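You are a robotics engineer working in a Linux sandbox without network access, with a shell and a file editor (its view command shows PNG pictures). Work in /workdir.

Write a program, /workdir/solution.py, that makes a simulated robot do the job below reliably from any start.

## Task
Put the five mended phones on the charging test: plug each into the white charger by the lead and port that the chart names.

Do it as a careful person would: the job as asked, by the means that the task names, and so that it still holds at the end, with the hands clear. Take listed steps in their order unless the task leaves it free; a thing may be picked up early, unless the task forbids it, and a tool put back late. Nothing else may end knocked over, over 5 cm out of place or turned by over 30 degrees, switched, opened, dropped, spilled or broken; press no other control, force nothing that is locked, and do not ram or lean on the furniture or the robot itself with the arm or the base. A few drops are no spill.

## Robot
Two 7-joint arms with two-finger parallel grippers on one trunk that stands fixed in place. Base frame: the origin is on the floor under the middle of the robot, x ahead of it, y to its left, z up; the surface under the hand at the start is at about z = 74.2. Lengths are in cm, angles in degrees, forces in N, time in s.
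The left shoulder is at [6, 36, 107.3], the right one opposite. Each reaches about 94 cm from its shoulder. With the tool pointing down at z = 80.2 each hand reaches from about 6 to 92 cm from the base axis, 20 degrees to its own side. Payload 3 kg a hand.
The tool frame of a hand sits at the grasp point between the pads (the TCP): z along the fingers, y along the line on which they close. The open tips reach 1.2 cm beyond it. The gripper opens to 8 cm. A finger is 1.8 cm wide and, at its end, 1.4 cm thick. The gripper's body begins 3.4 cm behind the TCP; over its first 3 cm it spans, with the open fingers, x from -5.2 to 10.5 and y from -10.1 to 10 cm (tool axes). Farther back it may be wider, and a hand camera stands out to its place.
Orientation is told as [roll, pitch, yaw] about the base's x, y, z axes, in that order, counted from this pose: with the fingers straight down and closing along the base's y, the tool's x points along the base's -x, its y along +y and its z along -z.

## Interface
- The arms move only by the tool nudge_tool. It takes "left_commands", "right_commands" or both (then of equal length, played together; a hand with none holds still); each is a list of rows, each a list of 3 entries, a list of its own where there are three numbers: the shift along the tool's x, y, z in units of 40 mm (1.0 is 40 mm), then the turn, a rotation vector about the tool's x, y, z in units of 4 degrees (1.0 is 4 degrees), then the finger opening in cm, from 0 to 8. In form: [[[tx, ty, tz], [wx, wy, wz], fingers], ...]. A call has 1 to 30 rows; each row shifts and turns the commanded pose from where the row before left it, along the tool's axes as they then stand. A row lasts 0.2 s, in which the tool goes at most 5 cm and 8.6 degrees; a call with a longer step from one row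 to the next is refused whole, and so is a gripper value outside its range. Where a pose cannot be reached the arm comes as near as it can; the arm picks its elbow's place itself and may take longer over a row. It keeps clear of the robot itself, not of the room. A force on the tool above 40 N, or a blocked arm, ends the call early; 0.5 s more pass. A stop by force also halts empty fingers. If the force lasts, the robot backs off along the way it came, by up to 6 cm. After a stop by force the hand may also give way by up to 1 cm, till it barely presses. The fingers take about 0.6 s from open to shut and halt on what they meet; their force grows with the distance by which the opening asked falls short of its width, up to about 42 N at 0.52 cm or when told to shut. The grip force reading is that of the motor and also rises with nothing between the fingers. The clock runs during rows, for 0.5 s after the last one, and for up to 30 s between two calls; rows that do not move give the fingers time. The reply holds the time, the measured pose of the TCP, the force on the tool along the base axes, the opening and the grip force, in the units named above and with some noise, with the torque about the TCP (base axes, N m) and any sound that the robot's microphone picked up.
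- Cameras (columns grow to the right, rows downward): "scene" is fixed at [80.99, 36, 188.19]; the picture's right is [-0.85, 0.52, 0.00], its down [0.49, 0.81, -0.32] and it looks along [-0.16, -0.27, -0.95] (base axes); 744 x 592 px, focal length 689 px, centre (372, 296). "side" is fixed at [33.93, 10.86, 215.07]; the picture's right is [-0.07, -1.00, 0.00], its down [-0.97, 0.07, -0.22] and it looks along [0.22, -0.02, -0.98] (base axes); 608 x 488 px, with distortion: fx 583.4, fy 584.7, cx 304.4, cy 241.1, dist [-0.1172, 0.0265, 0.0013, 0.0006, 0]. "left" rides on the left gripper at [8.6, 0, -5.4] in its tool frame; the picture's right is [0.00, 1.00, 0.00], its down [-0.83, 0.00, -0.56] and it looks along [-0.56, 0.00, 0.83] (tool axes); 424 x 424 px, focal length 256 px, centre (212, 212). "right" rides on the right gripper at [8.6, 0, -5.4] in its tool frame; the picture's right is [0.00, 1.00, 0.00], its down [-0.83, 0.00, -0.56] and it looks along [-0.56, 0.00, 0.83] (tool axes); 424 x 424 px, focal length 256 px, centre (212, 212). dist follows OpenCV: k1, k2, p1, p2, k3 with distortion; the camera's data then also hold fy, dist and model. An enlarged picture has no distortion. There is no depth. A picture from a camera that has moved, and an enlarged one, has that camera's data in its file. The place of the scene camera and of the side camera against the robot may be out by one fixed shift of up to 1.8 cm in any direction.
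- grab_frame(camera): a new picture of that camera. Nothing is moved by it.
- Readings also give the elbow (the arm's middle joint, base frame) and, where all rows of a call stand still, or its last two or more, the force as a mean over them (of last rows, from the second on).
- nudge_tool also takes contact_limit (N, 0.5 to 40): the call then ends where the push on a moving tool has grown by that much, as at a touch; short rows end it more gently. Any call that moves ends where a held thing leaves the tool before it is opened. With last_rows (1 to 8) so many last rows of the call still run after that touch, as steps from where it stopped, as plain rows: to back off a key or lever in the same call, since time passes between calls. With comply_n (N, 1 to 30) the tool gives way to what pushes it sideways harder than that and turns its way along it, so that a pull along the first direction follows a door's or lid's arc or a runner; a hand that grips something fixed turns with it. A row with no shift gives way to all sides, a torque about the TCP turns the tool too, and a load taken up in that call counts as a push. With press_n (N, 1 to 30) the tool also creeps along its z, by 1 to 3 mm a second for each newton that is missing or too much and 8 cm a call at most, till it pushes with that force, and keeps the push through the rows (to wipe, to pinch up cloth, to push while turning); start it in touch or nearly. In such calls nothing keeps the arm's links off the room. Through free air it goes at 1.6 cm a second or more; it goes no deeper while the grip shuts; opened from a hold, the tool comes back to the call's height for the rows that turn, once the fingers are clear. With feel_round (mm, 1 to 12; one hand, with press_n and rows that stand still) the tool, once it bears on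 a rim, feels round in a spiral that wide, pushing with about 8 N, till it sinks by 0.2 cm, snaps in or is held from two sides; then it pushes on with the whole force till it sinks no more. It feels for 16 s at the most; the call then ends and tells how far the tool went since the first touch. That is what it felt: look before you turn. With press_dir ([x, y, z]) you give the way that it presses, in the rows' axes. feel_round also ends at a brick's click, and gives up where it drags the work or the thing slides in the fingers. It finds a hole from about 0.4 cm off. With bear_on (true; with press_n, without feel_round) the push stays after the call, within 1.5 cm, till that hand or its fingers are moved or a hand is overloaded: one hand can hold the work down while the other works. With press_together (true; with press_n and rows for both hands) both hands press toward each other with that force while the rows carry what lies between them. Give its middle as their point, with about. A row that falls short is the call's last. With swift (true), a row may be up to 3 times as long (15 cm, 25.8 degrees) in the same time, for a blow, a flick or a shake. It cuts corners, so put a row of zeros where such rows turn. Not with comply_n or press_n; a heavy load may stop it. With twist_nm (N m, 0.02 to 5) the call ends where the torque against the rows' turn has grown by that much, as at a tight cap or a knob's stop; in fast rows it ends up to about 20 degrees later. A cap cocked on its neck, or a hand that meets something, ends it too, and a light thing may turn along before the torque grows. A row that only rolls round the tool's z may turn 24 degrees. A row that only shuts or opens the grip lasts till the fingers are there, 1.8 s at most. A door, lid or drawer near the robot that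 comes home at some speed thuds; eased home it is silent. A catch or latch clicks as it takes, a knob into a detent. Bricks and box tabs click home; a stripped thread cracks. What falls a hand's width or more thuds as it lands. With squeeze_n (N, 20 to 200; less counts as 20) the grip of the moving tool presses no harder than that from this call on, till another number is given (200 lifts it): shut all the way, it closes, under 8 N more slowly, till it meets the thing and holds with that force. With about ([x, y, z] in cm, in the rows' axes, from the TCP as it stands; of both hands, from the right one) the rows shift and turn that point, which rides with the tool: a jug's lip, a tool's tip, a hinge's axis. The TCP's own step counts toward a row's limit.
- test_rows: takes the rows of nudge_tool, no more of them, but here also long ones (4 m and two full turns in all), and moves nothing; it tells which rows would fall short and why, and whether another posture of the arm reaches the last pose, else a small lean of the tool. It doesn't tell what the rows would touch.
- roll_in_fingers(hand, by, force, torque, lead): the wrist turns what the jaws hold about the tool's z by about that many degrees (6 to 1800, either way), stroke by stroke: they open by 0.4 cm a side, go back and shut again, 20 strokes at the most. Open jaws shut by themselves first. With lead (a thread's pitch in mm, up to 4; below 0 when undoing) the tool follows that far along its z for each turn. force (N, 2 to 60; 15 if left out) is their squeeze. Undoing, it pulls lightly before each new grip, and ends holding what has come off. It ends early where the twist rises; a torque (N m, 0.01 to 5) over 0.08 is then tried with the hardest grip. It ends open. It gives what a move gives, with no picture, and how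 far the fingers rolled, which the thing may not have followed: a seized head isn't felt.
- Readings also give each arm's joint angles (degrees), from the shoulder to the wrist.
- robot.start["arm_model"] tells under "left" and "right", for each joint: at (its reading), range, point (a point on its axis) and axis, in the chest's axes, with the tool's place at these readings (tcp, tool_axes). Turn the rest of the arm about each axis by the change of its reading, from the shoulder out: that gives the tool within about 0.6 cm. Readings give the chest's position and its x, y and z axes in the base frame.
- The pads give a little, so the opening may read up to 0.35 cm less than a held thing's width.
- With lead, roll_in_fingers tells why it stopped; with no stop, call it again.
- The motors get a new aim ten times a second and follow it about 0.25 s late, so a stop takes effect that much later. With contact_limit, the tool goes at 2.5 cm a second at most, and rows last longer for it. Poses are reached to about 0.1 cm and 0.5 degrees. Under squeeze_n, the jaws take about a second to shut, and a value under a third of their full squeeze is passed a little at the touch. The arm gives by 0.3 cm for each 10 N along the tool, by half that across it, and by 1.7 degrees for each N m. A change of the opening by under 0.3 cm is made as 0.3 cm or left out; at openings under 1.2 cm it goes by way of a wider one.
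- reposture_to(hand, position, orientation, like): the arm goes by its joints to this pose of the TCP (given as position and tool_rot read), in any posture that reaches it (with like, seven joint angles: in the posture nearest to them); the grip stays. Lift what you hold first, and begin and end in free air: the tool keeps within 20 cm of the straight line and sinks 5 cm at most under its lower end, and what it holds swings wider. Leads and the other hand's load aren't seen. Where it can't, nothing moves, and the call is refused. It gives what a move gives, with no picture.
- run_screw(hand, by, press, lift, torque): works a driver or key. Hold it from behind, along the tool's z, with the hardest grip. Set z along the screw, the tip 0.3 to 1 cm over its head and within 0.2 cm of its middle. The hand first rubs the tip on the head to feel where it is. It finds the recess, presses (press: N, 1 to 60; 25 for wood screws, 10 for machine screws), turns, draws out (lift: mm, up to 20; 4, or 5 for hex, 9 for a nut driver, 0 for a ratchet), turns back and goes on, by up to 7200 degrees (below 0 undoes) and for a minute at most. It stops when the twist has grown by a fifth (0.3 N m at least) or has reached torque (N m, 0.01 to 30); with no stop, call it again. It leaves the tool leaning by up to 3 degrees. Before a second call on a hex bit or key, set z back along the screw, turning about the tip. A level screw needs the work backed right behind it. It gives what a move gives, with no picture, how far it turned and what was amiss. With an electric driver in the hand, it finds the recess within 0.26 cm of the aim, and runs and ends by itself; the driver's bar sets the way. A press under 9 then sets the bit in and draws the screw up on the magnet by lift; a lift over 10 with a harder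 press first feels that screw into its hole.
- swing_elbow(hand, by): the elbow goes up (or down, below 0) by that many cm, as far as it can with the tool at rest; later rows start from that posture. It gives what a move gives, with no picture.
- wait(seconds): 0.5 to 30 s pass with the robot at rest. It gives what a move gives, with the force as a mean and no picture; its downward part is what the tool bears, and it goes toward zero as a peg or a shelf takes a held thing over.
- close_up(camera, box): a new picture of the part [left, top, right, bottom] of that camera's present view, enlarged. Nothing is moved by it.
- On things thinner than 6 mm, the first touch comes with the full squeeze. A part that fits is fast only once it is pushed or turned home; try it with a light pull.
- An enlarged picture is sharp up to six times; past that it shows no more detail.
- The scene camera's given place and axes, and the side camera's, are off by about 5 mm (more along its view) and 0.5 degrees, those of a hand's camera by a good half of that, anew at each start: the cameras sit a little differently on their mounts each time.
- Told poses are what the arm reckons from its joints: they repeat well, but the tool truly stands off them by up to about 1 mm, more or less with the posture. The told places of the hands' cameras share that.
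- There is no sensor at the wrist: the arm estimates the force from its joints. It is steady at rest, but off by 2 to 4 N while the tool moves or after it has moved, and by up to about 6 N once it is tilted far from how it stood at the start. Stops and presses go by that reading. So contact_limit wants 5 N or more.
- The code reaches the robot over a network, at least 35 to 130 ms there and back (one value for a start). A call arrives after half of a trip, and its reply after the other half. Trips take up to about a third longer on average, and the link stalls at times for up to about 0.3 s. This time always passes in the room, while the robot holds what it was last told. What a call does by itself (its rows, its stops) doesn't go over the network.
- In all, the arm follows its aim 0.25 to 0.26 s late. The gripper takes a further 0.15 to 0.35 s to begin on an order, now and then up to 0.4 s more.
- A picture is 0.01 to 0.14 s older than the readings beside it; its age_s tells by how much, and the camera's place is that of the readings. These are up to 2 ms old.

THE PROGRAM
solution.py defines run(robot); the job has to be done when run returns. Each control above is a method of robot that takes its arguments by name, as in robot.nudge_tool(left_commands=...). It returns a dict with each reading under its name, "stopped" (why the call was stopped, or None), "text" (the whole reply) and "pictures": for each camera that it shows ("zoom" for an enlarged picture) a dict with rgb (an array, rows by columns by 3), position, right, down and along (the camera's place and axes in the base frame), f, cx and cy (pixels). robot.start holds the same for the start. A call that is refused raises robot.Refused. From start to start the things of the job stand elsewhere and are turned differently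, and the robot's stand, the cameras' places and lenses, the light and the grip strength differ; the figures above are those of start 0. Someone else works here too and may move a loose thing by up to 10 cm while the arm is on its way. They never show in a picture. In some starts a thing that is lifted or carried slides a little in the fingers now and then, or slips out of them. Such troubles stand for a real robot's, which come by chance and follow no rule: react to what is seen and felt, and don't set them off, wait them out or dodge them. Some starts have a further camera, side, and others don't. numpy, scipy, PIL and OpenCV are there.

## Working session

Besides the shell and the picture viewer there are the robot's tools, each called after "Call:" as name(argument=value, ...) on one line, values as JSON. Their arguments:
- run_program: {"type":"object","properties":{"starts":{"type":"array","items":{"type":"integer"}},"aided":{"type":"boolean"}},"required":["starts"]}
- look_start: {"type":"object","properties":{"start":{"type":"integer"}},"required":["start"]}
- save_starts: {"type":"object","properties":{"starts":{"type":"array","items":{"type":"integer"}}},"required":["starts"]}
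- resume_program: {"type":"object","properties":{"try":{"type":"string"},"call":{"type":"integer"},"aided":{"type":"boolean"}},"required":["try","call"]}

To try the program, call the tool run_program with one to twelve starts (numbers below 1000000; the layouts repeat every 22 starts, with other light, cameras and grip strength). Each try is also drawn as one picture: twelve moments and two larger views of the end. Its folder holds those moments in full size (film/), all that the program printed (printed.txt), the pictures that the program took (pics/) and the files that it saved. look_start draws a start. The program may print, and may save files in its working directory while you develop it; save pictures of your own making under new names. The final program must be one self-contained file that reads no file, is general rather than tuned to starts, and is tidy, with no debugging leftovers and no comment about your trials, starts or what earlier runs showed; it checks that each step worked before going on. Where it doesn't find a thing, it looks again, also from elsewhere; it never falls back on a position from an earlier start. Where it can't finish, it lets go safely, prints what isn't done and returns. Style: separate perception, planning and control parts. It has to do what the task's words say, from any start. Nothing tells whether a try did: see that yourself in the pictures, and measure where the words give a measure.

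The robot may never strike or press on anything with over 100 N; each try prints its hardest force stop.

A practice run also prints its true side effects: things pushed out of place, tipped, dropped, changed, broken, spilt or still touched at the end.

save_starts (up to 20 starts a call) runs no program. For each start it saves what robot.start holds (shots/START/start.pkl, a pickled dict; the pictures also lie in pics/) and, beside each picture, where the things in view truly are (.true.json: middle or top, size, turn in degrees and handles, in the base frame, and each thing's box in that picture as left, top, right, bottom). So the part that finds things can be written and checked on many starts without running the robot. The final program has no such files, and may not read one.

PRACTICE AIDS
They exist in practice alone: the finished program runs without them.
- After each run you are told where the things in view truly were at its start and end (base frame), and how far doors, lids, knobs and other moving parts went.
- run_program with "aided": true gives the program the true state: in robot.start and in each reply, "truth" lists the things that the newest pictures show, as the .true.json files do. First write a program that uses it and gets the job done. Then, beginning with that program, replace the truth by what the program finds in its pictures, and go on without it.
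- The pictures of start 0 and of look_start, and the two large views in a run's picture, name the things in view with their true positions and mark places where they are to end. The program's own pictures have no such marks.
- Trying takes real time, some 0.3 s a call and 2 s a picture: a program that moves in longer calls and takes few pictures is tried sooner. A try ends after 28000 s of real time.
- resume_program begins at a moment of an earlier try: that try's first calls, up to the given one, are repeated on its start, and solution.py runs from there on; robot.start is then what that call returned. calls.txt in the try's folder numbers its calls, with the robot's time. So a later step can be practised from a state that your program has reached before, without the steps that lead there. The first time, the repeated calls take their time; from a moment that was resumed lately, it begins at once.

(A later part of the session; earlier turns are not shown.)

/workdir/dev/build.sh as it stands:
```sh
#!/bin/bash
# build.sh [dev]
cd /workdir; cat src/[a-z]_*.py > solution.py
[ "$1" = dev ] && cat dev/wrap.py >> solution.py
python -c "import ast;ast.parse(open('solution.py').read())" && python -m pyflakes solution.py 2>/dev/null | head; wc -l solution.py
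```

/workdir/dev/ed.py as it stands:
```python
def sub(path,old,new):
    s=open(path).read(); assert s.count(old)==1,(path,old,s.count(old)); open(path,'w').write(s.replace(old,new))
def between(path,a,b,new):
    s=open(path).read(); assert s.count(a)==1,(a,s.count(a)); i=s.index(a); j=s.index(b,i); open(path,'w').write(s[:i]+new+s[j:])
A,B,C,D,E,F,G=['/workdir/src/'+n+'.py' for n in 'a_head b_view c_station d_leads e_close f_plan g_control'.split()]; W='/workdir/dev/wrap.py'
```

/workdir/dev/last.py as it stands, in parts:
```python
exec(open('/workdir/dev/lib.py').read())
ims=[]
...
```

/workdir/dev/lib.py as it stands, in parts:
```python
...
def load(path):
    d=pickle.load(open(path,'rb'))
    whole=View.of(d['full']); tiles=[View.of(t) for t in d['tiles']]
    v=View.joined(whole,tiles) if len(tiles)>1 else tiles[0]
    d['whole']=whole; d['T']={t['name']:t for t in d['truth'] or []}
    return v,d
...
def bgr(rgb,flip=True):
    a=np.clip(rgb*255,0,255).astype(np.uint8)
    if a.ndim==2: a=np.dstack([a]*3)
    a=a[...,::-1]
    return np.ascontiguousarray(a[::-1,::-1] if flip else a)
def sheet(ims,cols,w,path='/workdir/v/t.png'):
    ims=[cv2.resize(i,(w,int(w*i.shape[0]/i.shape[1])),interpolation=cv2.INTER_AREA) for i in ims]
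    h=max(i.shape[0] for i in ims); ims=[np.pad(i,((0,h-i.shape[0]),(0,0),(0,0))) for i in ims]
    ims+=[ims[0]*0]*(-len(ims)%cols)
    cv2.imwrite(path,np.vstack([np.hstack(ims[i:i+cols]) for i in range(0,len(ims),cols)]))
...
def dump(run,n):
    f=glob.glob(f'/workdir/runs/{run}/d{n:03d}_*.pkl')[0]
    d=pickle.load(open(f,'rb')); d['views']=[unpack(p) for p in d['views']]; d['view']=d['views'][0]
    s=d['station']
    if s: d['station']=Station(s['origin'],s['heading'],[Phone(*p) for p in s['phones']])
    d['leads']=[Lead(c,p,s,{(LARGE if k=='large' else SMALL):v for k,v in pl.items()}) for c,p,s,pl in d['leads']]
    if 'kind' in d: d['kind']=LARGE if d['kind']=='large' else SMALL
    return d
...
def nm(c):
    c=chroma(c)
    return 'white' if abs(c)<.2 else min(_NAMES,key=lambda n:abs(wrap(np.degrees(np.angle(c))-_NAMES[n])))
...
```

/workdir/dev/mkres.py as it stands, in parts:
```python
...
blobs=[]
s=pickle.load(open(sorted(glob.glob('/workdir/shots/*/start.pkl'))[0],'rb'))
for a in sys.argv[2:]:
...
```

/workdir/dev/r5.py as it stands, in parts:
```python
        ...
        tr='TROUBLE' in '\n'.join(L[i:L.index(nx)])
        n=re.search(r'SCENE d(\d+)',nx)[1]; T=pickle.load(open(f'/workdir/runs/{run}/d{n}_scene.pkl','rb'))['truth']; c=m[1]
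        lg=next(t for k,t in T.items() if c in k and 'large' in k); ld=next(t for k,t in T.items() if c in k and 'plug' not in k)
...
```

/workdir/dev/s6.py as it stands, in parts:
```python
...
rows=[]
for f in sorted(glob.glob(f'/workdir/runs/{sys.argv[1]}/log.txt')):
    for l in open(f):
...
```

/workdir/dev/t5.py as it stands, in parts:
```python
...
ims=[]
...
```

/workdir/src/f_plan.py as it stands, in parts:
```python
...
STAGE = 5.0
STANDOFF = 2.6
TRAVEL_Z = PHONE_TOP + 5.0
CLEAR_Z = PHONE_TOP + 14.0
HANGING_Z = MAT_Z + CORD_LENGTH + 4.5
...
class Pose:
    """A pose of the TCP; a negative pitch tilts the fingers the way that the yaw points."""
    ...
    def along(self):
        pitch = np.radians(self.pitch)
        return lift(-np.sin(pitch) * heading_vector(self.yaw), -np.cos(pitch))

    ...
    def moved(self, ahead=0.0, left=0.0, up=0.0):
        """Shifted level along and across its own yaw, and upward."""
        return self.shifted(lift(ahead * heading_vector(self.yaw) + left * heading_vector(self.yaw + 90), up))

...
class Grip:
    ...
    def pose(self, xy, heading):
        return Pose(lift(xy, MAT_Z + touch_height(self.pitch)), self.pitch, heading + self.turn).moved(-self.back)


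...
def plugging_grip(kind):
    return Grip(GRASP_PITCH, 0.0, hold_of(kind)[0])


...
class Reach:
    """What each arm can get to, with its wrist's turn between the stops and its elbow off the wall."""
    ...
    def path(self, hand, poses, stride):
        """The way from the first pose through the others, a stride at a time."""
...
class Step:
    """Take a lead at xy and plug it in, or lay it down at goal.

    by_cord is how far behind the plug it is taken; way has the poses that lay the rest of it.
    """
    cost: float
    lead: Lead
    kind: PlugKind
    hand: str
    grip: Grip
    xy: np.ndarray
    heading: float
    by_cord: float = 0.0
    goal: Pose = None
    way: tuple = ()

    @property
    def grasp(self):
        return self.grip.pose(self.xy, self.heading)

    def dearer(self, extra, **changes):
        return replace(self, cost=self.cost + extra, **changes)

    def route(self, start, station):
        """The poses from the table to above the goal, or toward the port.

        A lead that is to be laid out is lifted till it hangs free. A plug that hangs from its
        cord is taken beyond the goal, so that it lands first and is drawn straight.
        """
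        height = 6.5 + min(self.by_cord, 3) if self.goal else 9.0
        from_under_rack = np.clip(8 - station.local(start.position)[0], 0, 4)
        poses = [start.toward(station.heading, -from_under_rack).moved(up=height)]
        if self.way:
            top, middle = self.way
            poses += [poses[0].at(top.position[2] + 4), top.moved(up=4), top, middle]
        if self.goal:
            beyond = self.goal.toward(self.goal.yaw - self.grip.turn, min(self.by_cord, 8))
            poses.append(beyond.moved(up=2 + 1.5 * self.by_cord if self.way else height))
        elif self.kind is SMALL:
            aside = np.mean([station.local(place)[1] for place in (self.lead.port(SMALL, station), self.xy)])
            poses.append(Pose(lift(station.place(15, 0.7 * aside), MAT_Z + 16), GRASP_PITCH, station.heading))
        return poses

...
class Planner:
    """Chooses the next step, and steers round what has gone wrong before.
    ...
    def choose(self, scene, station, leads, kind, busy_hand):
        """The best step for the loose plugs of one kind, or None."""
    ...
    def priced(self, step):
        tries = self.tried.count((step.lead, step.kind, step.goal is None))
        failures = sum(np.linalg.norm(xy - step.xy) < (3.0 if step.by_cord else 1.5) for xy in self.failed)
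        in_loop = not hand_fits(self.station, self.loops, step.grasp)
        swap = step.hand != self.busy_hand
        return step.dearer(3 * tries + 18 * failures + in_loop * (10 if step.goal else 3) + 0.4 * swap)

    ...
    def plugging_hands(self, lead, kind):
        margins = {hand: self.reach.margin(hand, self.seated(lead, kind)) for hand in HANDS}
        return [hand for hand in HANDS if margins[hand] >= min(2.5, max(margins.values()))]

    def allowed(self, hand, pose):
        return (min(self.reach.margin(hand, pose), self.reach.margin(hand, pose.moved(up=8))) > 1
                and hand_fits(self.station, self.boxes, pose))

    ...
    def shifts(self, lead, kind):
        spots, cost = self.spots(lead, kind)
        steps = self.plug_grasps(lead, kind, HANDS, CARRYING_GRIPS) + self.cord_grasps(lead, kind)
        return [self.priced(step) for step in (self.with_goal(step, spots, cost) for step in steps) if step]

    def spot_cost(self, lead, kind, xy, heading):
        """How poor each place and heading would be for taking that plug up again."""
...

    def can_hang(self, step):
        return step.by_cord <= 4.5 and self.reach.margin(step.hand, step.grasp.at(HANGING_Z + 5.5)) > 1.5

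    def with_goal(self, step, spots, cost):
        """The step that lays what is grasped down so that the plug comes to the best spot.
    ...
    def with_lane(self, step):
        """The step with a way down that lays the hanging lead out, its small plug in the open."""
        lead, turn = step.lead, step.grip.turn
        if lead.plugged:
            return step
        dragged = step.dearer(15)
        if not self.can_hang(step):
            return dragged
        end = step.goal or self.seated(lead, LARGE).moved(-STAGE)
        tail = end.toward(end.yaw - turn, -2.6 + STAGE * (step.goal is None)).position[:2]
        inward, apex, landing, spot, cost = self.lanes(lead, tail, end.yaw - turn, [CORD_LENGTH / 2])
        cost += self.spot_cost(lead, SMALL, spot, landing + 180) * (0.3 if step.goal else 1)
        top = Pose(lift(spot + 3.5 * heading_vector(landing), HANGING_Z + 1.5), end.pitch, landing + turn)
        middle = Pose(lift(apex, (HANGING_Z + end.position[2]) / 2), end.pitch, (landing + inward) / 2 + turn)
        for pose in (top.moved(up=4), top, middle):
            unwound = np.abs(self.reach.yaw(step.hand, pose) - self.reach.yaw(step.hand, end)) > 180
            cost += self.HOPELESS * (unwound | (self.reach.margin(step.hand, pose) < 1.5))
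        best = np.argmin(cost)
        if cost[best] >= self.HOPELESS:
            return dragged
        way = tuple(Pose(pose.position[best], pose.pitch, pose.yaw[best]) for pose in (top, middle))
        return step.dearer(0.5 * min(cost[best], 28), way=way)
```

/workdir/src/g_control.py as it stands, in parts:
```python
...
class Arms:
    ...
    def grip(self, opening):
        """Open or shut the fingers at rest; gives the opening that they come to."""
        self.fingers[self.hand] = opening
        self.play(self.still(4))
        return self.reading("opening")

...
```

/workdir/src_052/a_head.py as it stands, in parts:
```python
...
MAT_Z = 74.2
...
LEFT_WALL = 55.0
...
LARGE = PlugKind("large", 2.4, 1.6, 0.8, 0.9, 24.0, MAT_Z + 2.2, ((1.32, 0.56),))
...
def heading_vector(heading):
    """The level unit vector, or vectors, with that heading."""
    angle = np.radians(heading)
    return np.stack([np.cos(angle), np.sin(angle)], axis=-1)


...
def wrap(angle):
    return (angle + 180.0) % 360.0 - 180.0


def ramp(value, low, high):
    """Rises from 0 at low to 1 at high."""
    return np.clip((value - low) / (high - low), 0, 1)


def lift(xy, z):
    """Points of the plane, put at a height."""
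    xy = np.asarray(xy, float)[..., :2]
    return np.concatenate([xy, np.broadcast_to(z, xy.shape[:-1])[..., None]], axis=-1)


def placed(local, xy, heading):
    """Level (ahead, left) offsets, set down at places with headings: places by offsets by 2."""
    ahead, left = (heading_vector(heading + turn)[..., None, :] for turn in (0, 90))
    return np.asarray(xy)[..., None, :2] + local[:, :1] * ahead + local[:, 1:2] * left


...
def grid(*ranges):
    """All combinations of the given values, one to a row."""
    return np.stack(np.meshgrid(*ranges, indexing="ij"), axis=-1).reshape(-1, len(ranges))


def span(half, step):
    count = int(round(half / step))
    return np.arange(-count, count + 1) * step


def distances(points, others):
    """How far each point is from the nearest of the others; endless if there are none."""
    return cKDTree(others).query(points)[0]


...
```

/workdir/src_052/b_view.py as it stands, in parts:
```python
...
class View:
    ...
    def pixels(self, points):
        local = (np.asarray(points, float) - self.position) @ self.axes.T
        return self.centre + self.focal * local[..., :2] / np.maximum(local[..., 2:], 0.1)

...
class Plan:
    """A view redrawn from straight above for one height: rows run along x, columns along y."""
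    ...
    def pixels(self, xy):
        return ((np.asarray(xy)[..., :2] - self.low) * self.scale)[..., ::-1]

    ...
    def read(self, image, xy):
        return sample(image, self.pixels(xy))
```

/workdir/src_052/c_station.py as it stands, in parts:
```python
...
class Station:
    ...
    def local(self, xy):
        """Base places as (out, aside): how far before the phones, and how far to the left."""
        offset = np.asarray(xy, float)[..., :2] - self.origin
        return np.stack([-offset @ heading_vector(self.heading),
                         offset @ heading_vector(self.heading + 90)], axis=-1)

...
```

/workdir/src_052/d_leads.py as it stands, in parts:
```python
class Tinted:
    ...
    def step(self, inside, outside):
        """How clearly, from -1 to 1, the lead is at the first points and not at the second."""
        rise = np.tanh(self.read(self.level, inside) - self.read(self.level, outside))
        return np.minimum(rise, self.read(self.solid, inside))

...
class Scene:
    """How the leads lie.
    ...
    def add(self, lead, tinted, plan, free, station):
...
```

View /workdir/runs/057_start116/seq.png

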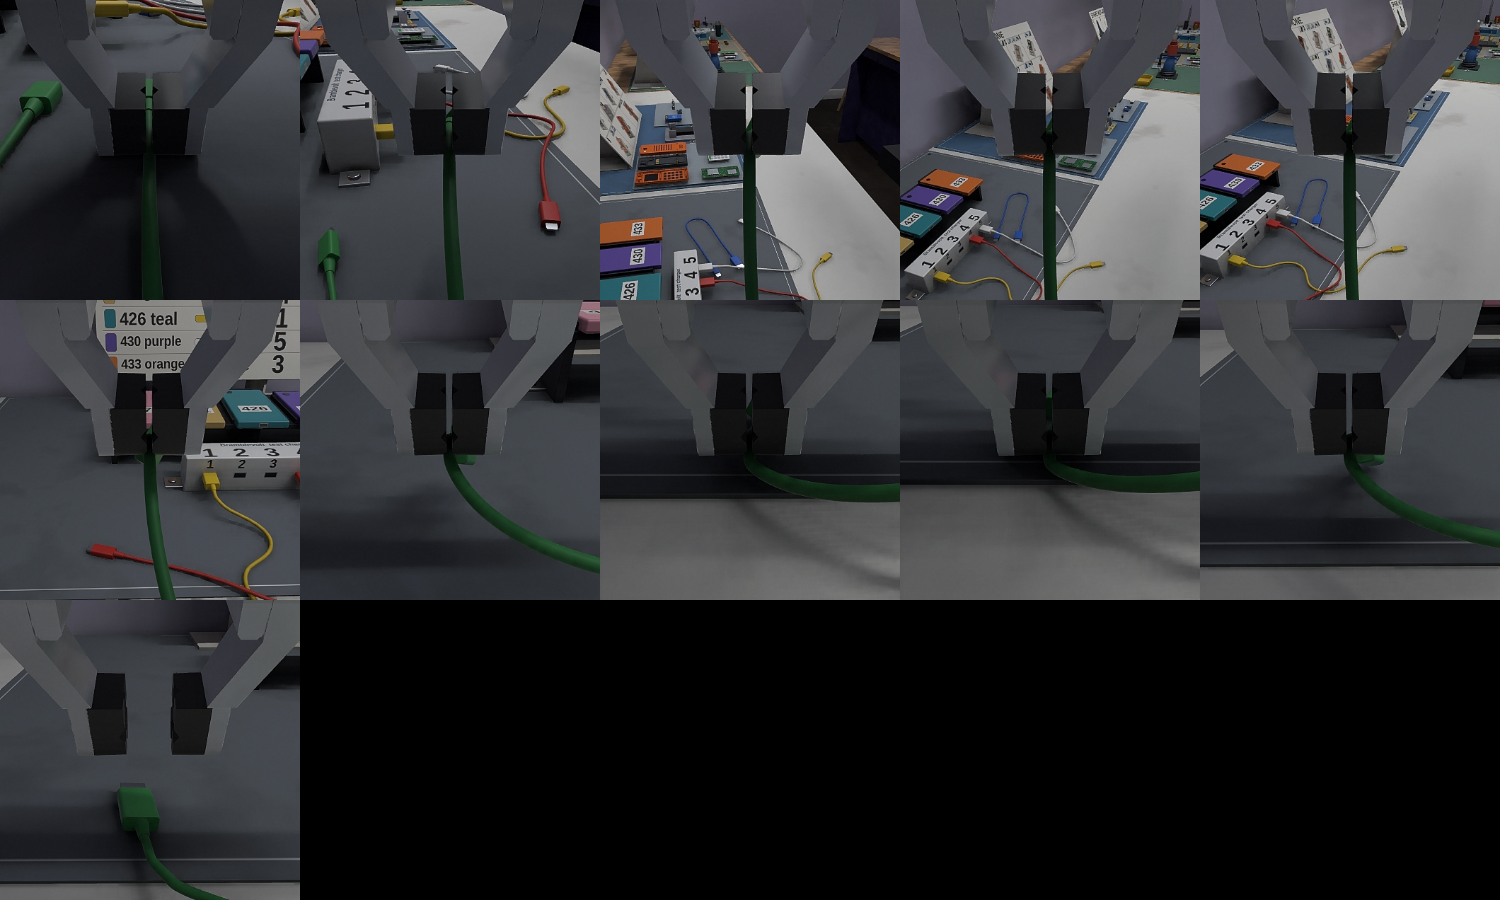

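```bash
cd /workdir
cat > /tmp/e2.py <<'E'
exec(open('/workdir/dev/ed.py').read())
sub(F,'''    by_cord is how far behind the plug it is taken; way has the poses that lay the rest of it.
''','''    by_cord is how far behind the plug it is taken; way has the poses that lay the rest of it,
    and low tells that it is only slid along.
''')
sub(F,'''    way: tuple = ()
''','''    way: tuple = ()
    low: bool = False
''')
sub(F,'''        height = 6.5 + min(self.by_cord, 3) if self.goal else 9.0
''','''        if self.low:
            return [start.moved(up=SLIDE_HEIGHT), self.goal.moved(up=SLIDE_HEIGHT)]
        height = 6.5 + min(self.by_cord, 3) if self.goal else 9.0
''')
sub(F,'''STANDOFF = 2.6
''','''STANDOFF = 2.6
SLIDE_HEIGHT = 2.5
''')
sub(F,'''        return [self.priced(step) for step in (self.with_goal(step, spots, cost) for step in steps) if step]
''','''        shifts = [self.with_goal(step, spots, cost) for step in steps]
        if not lead.plugged and (lead, kind) in self.scene.plugs and (lead, kind, False) not in self.tried:
            slides, cost = self.slides(lead)
            shifts += [self.with_slide(step, slides, cost) for step in steps if step.by_cord < 8]
        return [self.priced(step) for step in shifts if step]
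''')
sub(F,'''    def can_hang(self, step):''','''    def slides(self, lead):
        """Rows of (x, y, turn) that a free lead's large plug could be slid by, and how poor each is.

        It keeps away from the far half of its own cord, so that the lead opens out and stays flat.
        """
        plug, cord = self.scene.plugs[lead, LARGE], self.scene.cords[lead, LARGE]
        slides = grid(span(16.5, 1.5), span(16.5, 1.5), span(60, 30))
        length = np.linalg.norm(slides[:, :2], axis=1)
        places = plug.xy + np.linspace(0.3, 1, 6)[:, None, None] * slides[:, :2]
        swept = placed(grid(np.arange(-6.0, 2.1), np.zeros(1)), places, plug.heading + slides[:, 2])
        own, others = (distances(swept, points).min(axis=2)
                       for points in (cord[cord[:, 4] > 19, :2], self.scene.others(lead)))
        cost = self.spot_cost(lead, LARGE, places[-1], plug.heading + slides[:, 2])
        cost += 0.2 * np.abs(length - 8) + np.abs(slides[:, 2]) / 30 + 5 * ramp(others.min(axis=0), 1.5, 0.5)
        return slides, cost + self.HOPELESS * ((own.min(axis=0) < 2.5) | (own[-1] < 6) | (length > 17) | (length < 4))

    def with_slide(self, step, slides, cost):
        """The step that slides a plug to where it can be taken for plugging in; or None."""
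        lead, plug = step.lead, self.scene.plugs[step.lead, LARGE]
        xy, heading = plug.xy + slides[:, :2], plug.heading + slides[:, 2]
        cost = cost + self.HOPELESS * (self.station.local(xy)[:, 0] < 13 + 0.5 * step.by_cord)
        for index in np.argsort(cost)[:min(np.sum(cost < self.HOPELESS), 40)]:
            place = placed((step.xy - plug.xy)[None], xy[index], slides[index, 2])[0]
            goal = step.grip.pose(place, step.heading + slides[index, 2])
            grasp = plugging_grip(LARGE).pose(xy[index], heading[index])
            if (all(self.allowed(step.hand, pose) for pose in self.reach.path(step.hand, [step.grasp, goal], 5.0))
                    and any(self.allowed(hand, grasp) for hand in self.plugging_hands(lead, LARGE))):
                return step.dearer(self.EASY + cost[index] + step.grip.turn / 360, goal=goal, low=True)
        return None

    def can_hang(self, step):''')
sub(F,'''        """The step with a way down that lays the hanging lead out, its small plug in the open."""
        lead, turn = step.lead, step.grip.turn
        if lead.plugged:
''','''        """The step with a way down that lays the hanging lead out, its small plug in the open.

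        A cord spins in the fingers, and rolls its plug over unless it leaves them the way that it bends.
        """
        lead, turn = step.lead, step.grip.turn
        if lead.plugged or step.low:
''')
sub(F,'''        top = Pose(lift(spot + 3.5''','''        cost += 16 * bool(step.by_cord) * ramp(self.curls[lead] * wrap(inward + turn - end.yaw), 14, 0)
        top = Pose(lift(spot + 3.5''')
sub(W,"'way',[","'way'+' LOW'*step.low,[")
E
python /tmp/e2.py
cat > dev/t7.py <<'E'
exec(open('/workdir/dev/lib.py').read())
import re
# re-plan all scenes in which an L was shifted
start=pickle.load(open(sorted(glob.glob('/workdir/shots/*/start.pkl'))[0],'rb')); reach=Reach(start); ims=[]
for f in sorted(glob.glob(f'/workdir/runs/{sys.argv[1]}/log.txt')):
    run=f.split('/')[-2]; seen=set()
    for l in open(f):
        m=re.search(r'SCENE d(\d+)',l)
        if m: n=int(m[1])
        m=re.search(r'STEP (\w+) large (\w)\w+ cost (\S+) cord (\S+) at .* goal \(',l)
        if not m or m[1] in seen: continue
        seen.add(m[1]); d=dump(run,n); view,station,leads=d['view'],d['station'],d['leads']; sc=Scene(view,station,leads)
        t=time.time(); pl=Planner(reach); reach.wall=station.place(0.,LEFT_WALL)[1]; s=pl.choose(sc,station,leads,LARGE,d['hand'])
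        print(run,n,m.groups(),'->',nm(s.lead.colour),s.hand[0],round(s.cost,1),'cord',s.by_cord,'LOW'*s.low,'IN'*(not s.goal),f'{time.time()-t:.1f}s')
        c=station.place(np.array([44,44,-4,-4]),np.array([-36,36,-36,36])); plan=Plan(view,MAT_Z+.5,c.min(axis=0),c.max(axis=0),7); im=bgr(plan.rgb,False)
        P=lambda xy:tuple(map(int,plan.pixels(xy)))
        cv2.circle(im,P(s.xy),7,(0,128,255),2)
        if s.goal: cv2.arrowedLine(im,P(s.goal.position),P(s.goal.position[:2]+(3+s.by_cord+2*bool(s.by_cord))*heading_vector(s.goal.yaw-s.grip.turn)),(0,128,255),2)
        if s.way:
            pts=[q.position for q in s.way]+[s.goal.position if s.goal else s.lead.socket-(3,0,0)]
            for u,v in zip(pts,pts[1:]): cv2.arrowedLine(im,P(u),P(v),(255,255,0),1,tipLength=.1)
        im=np.ascontiguousarray(im[::-1,::-1]); cv2.putText(im,f'{run[9:]}:{n}',(5,20),0,.6,(0,255,255),2); ims.append(im)
sheet(ims,4,480)
E
OMP_NUM_THREADS=1 python dev/t7.py '052_*'
```

```text
052_start111 21 ('green', 'l', '34.98', '2.0') -> green l 31.1 cord 2.0 LOW  0.5s
052_start112 1 ('yellow', 'r', '19.09', '0.0') -> yellow r 18.4 cord 0.0 LOW  1.9s
052_start112 24 ('white', 'r', '33.98', '3.0') -> white r 31.6 cord 3.0 LOW  0.7s
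052_start116 1 ('yellow', 'l', '15.13', '0.0') -> yellow r 12.3 cord 0.0 LOW  3.9s
052_start116 18 ('green', 'l', '34.85', '2.0') -> green l 30.1 cord 2.0 LOW  0.9s
052_start116 25 ('blue', 'r', '53.98', '19.0') -> blue r 54.0 cord 19.0   0.3s
052_start117 22 ('green', 'l', '34.76', '2.0') -> green l 30.0 cord 2.0 LOW  0.6s
052_start118 1 ('yellow', 'l', '13.37', '0.0') -> yellow r 12.3 cord 0.0 LOW  1.7s
052_start118 24 ('green', 'l', '33.92', '4.0') -> green l 33.1 cord 5.0 LOW  0.4s
052_start119 23 ('green', 'l', '36.48', '2.0') -> green l 29.8 cord 2.0 LOW  0.7s
052_start122 1 ('yellow', 'r', '9.43', '0.0') -> yellow r 8.0 cord 0.0 LOW  1.9s
052_start122 18 ('green', 'l', '32.82', '2.0') -> green l 30.6 cord 2.0 LOW  0.9s
052_start122 25 ('blue', 'r', '37.0', '4.0') -> blue r 31.2 cord 3.0 LOW  0.4s
052_start125 1 ('yellow', 'r', '10.23', '0.0') -> yellow r 8.0 cord 0.0 LOW  1.6s
052_start125 25 ('green', 'l', '35.26', '2.0') -> green l 30.1 cord 2.0 LOW  0.6s
052_start126 6 ('white', 'r', '16.11', '0.0') -> white r 14.1 cord 0.0 LOW  2.3s
052_start126 34 ('green', 'l', '30.41', '0.0') -> white l 6.5 cord 0.0  IN 0.4s
052_start131 22 ('yellow', 'r', '50.86', '2.0') -> yellow r 31.5 cord 3.0   1.4s
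052_start131 29 ('blue', 'r', '32.04', '2.0') -> blue r 29.6 cord 2.0 LOW  0.4s
052_start87 20 ('yellow', 'r', '20.9', '2.0') -> yellow r 18.4 cord 2.0 LOW  1.8s
052_start87 27 ('blue', 'r', '32.03', '2.0') -> blue r 29.6 cord 2.0 LOW  0.4s
```

View /workdir/v/t.png

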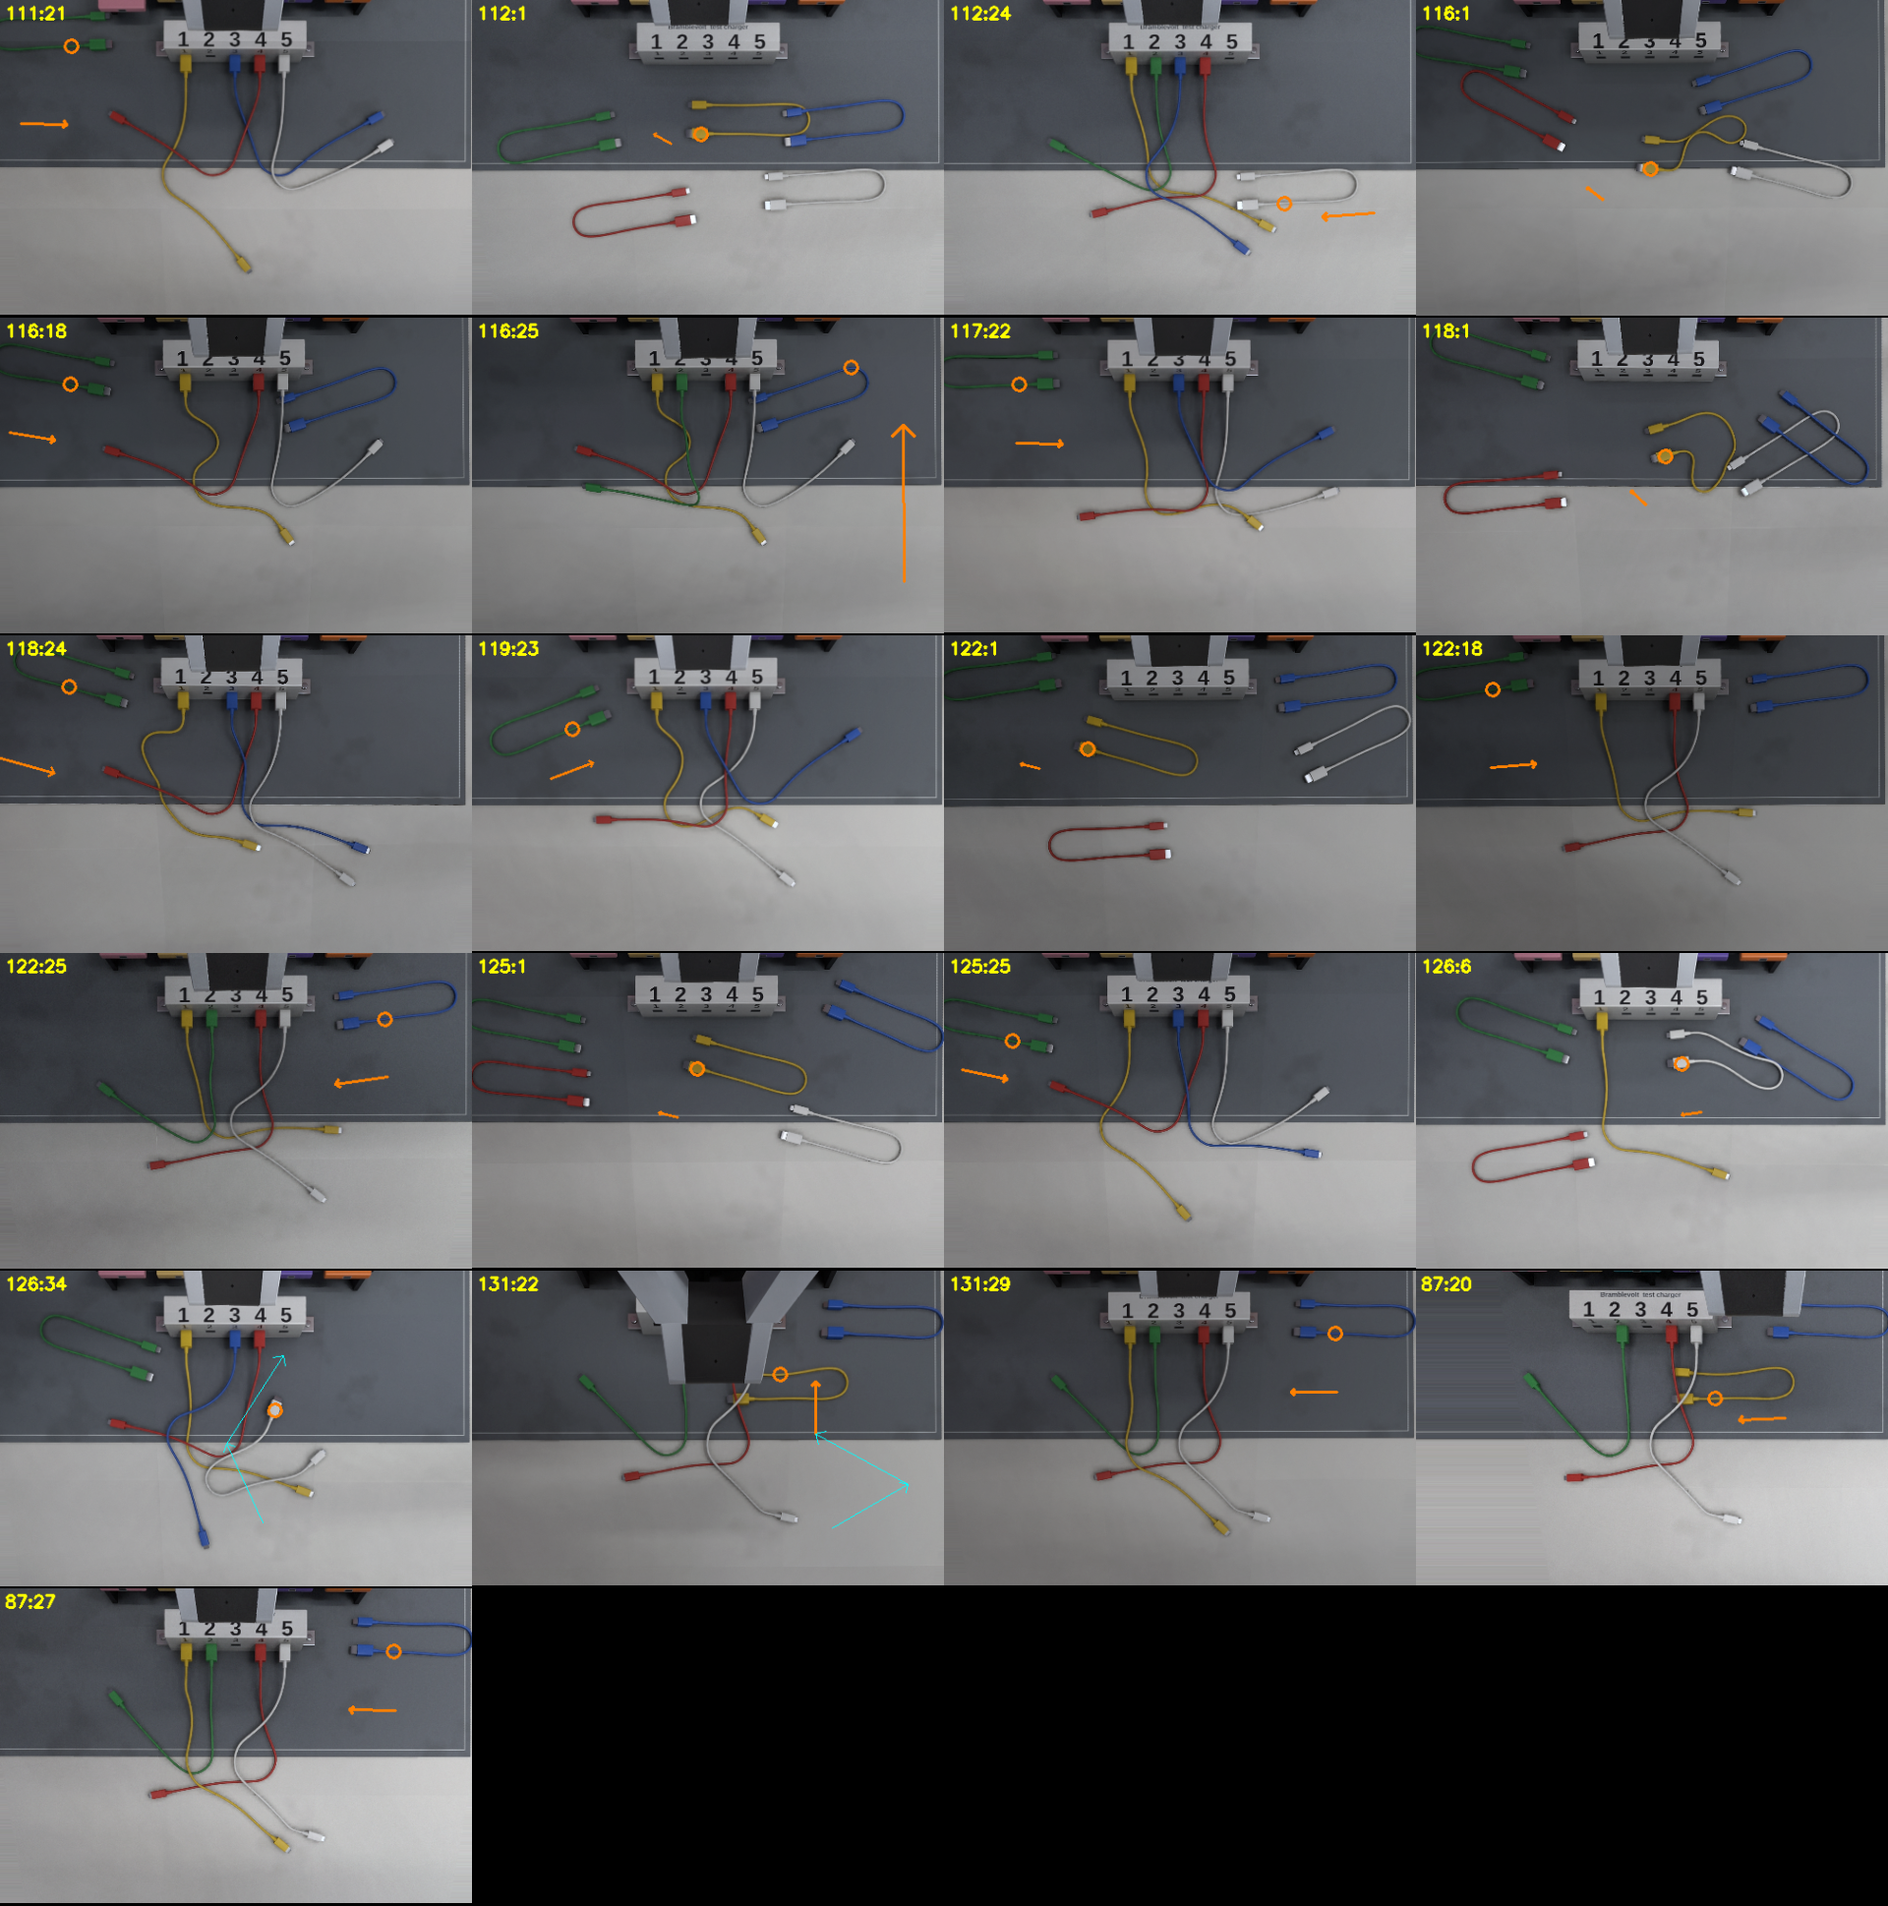

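```bash
cd /workdir; dev/build.sh dev; rm -rf runs/05[3-7]*/pics
```

```text
2312 solution.py
```

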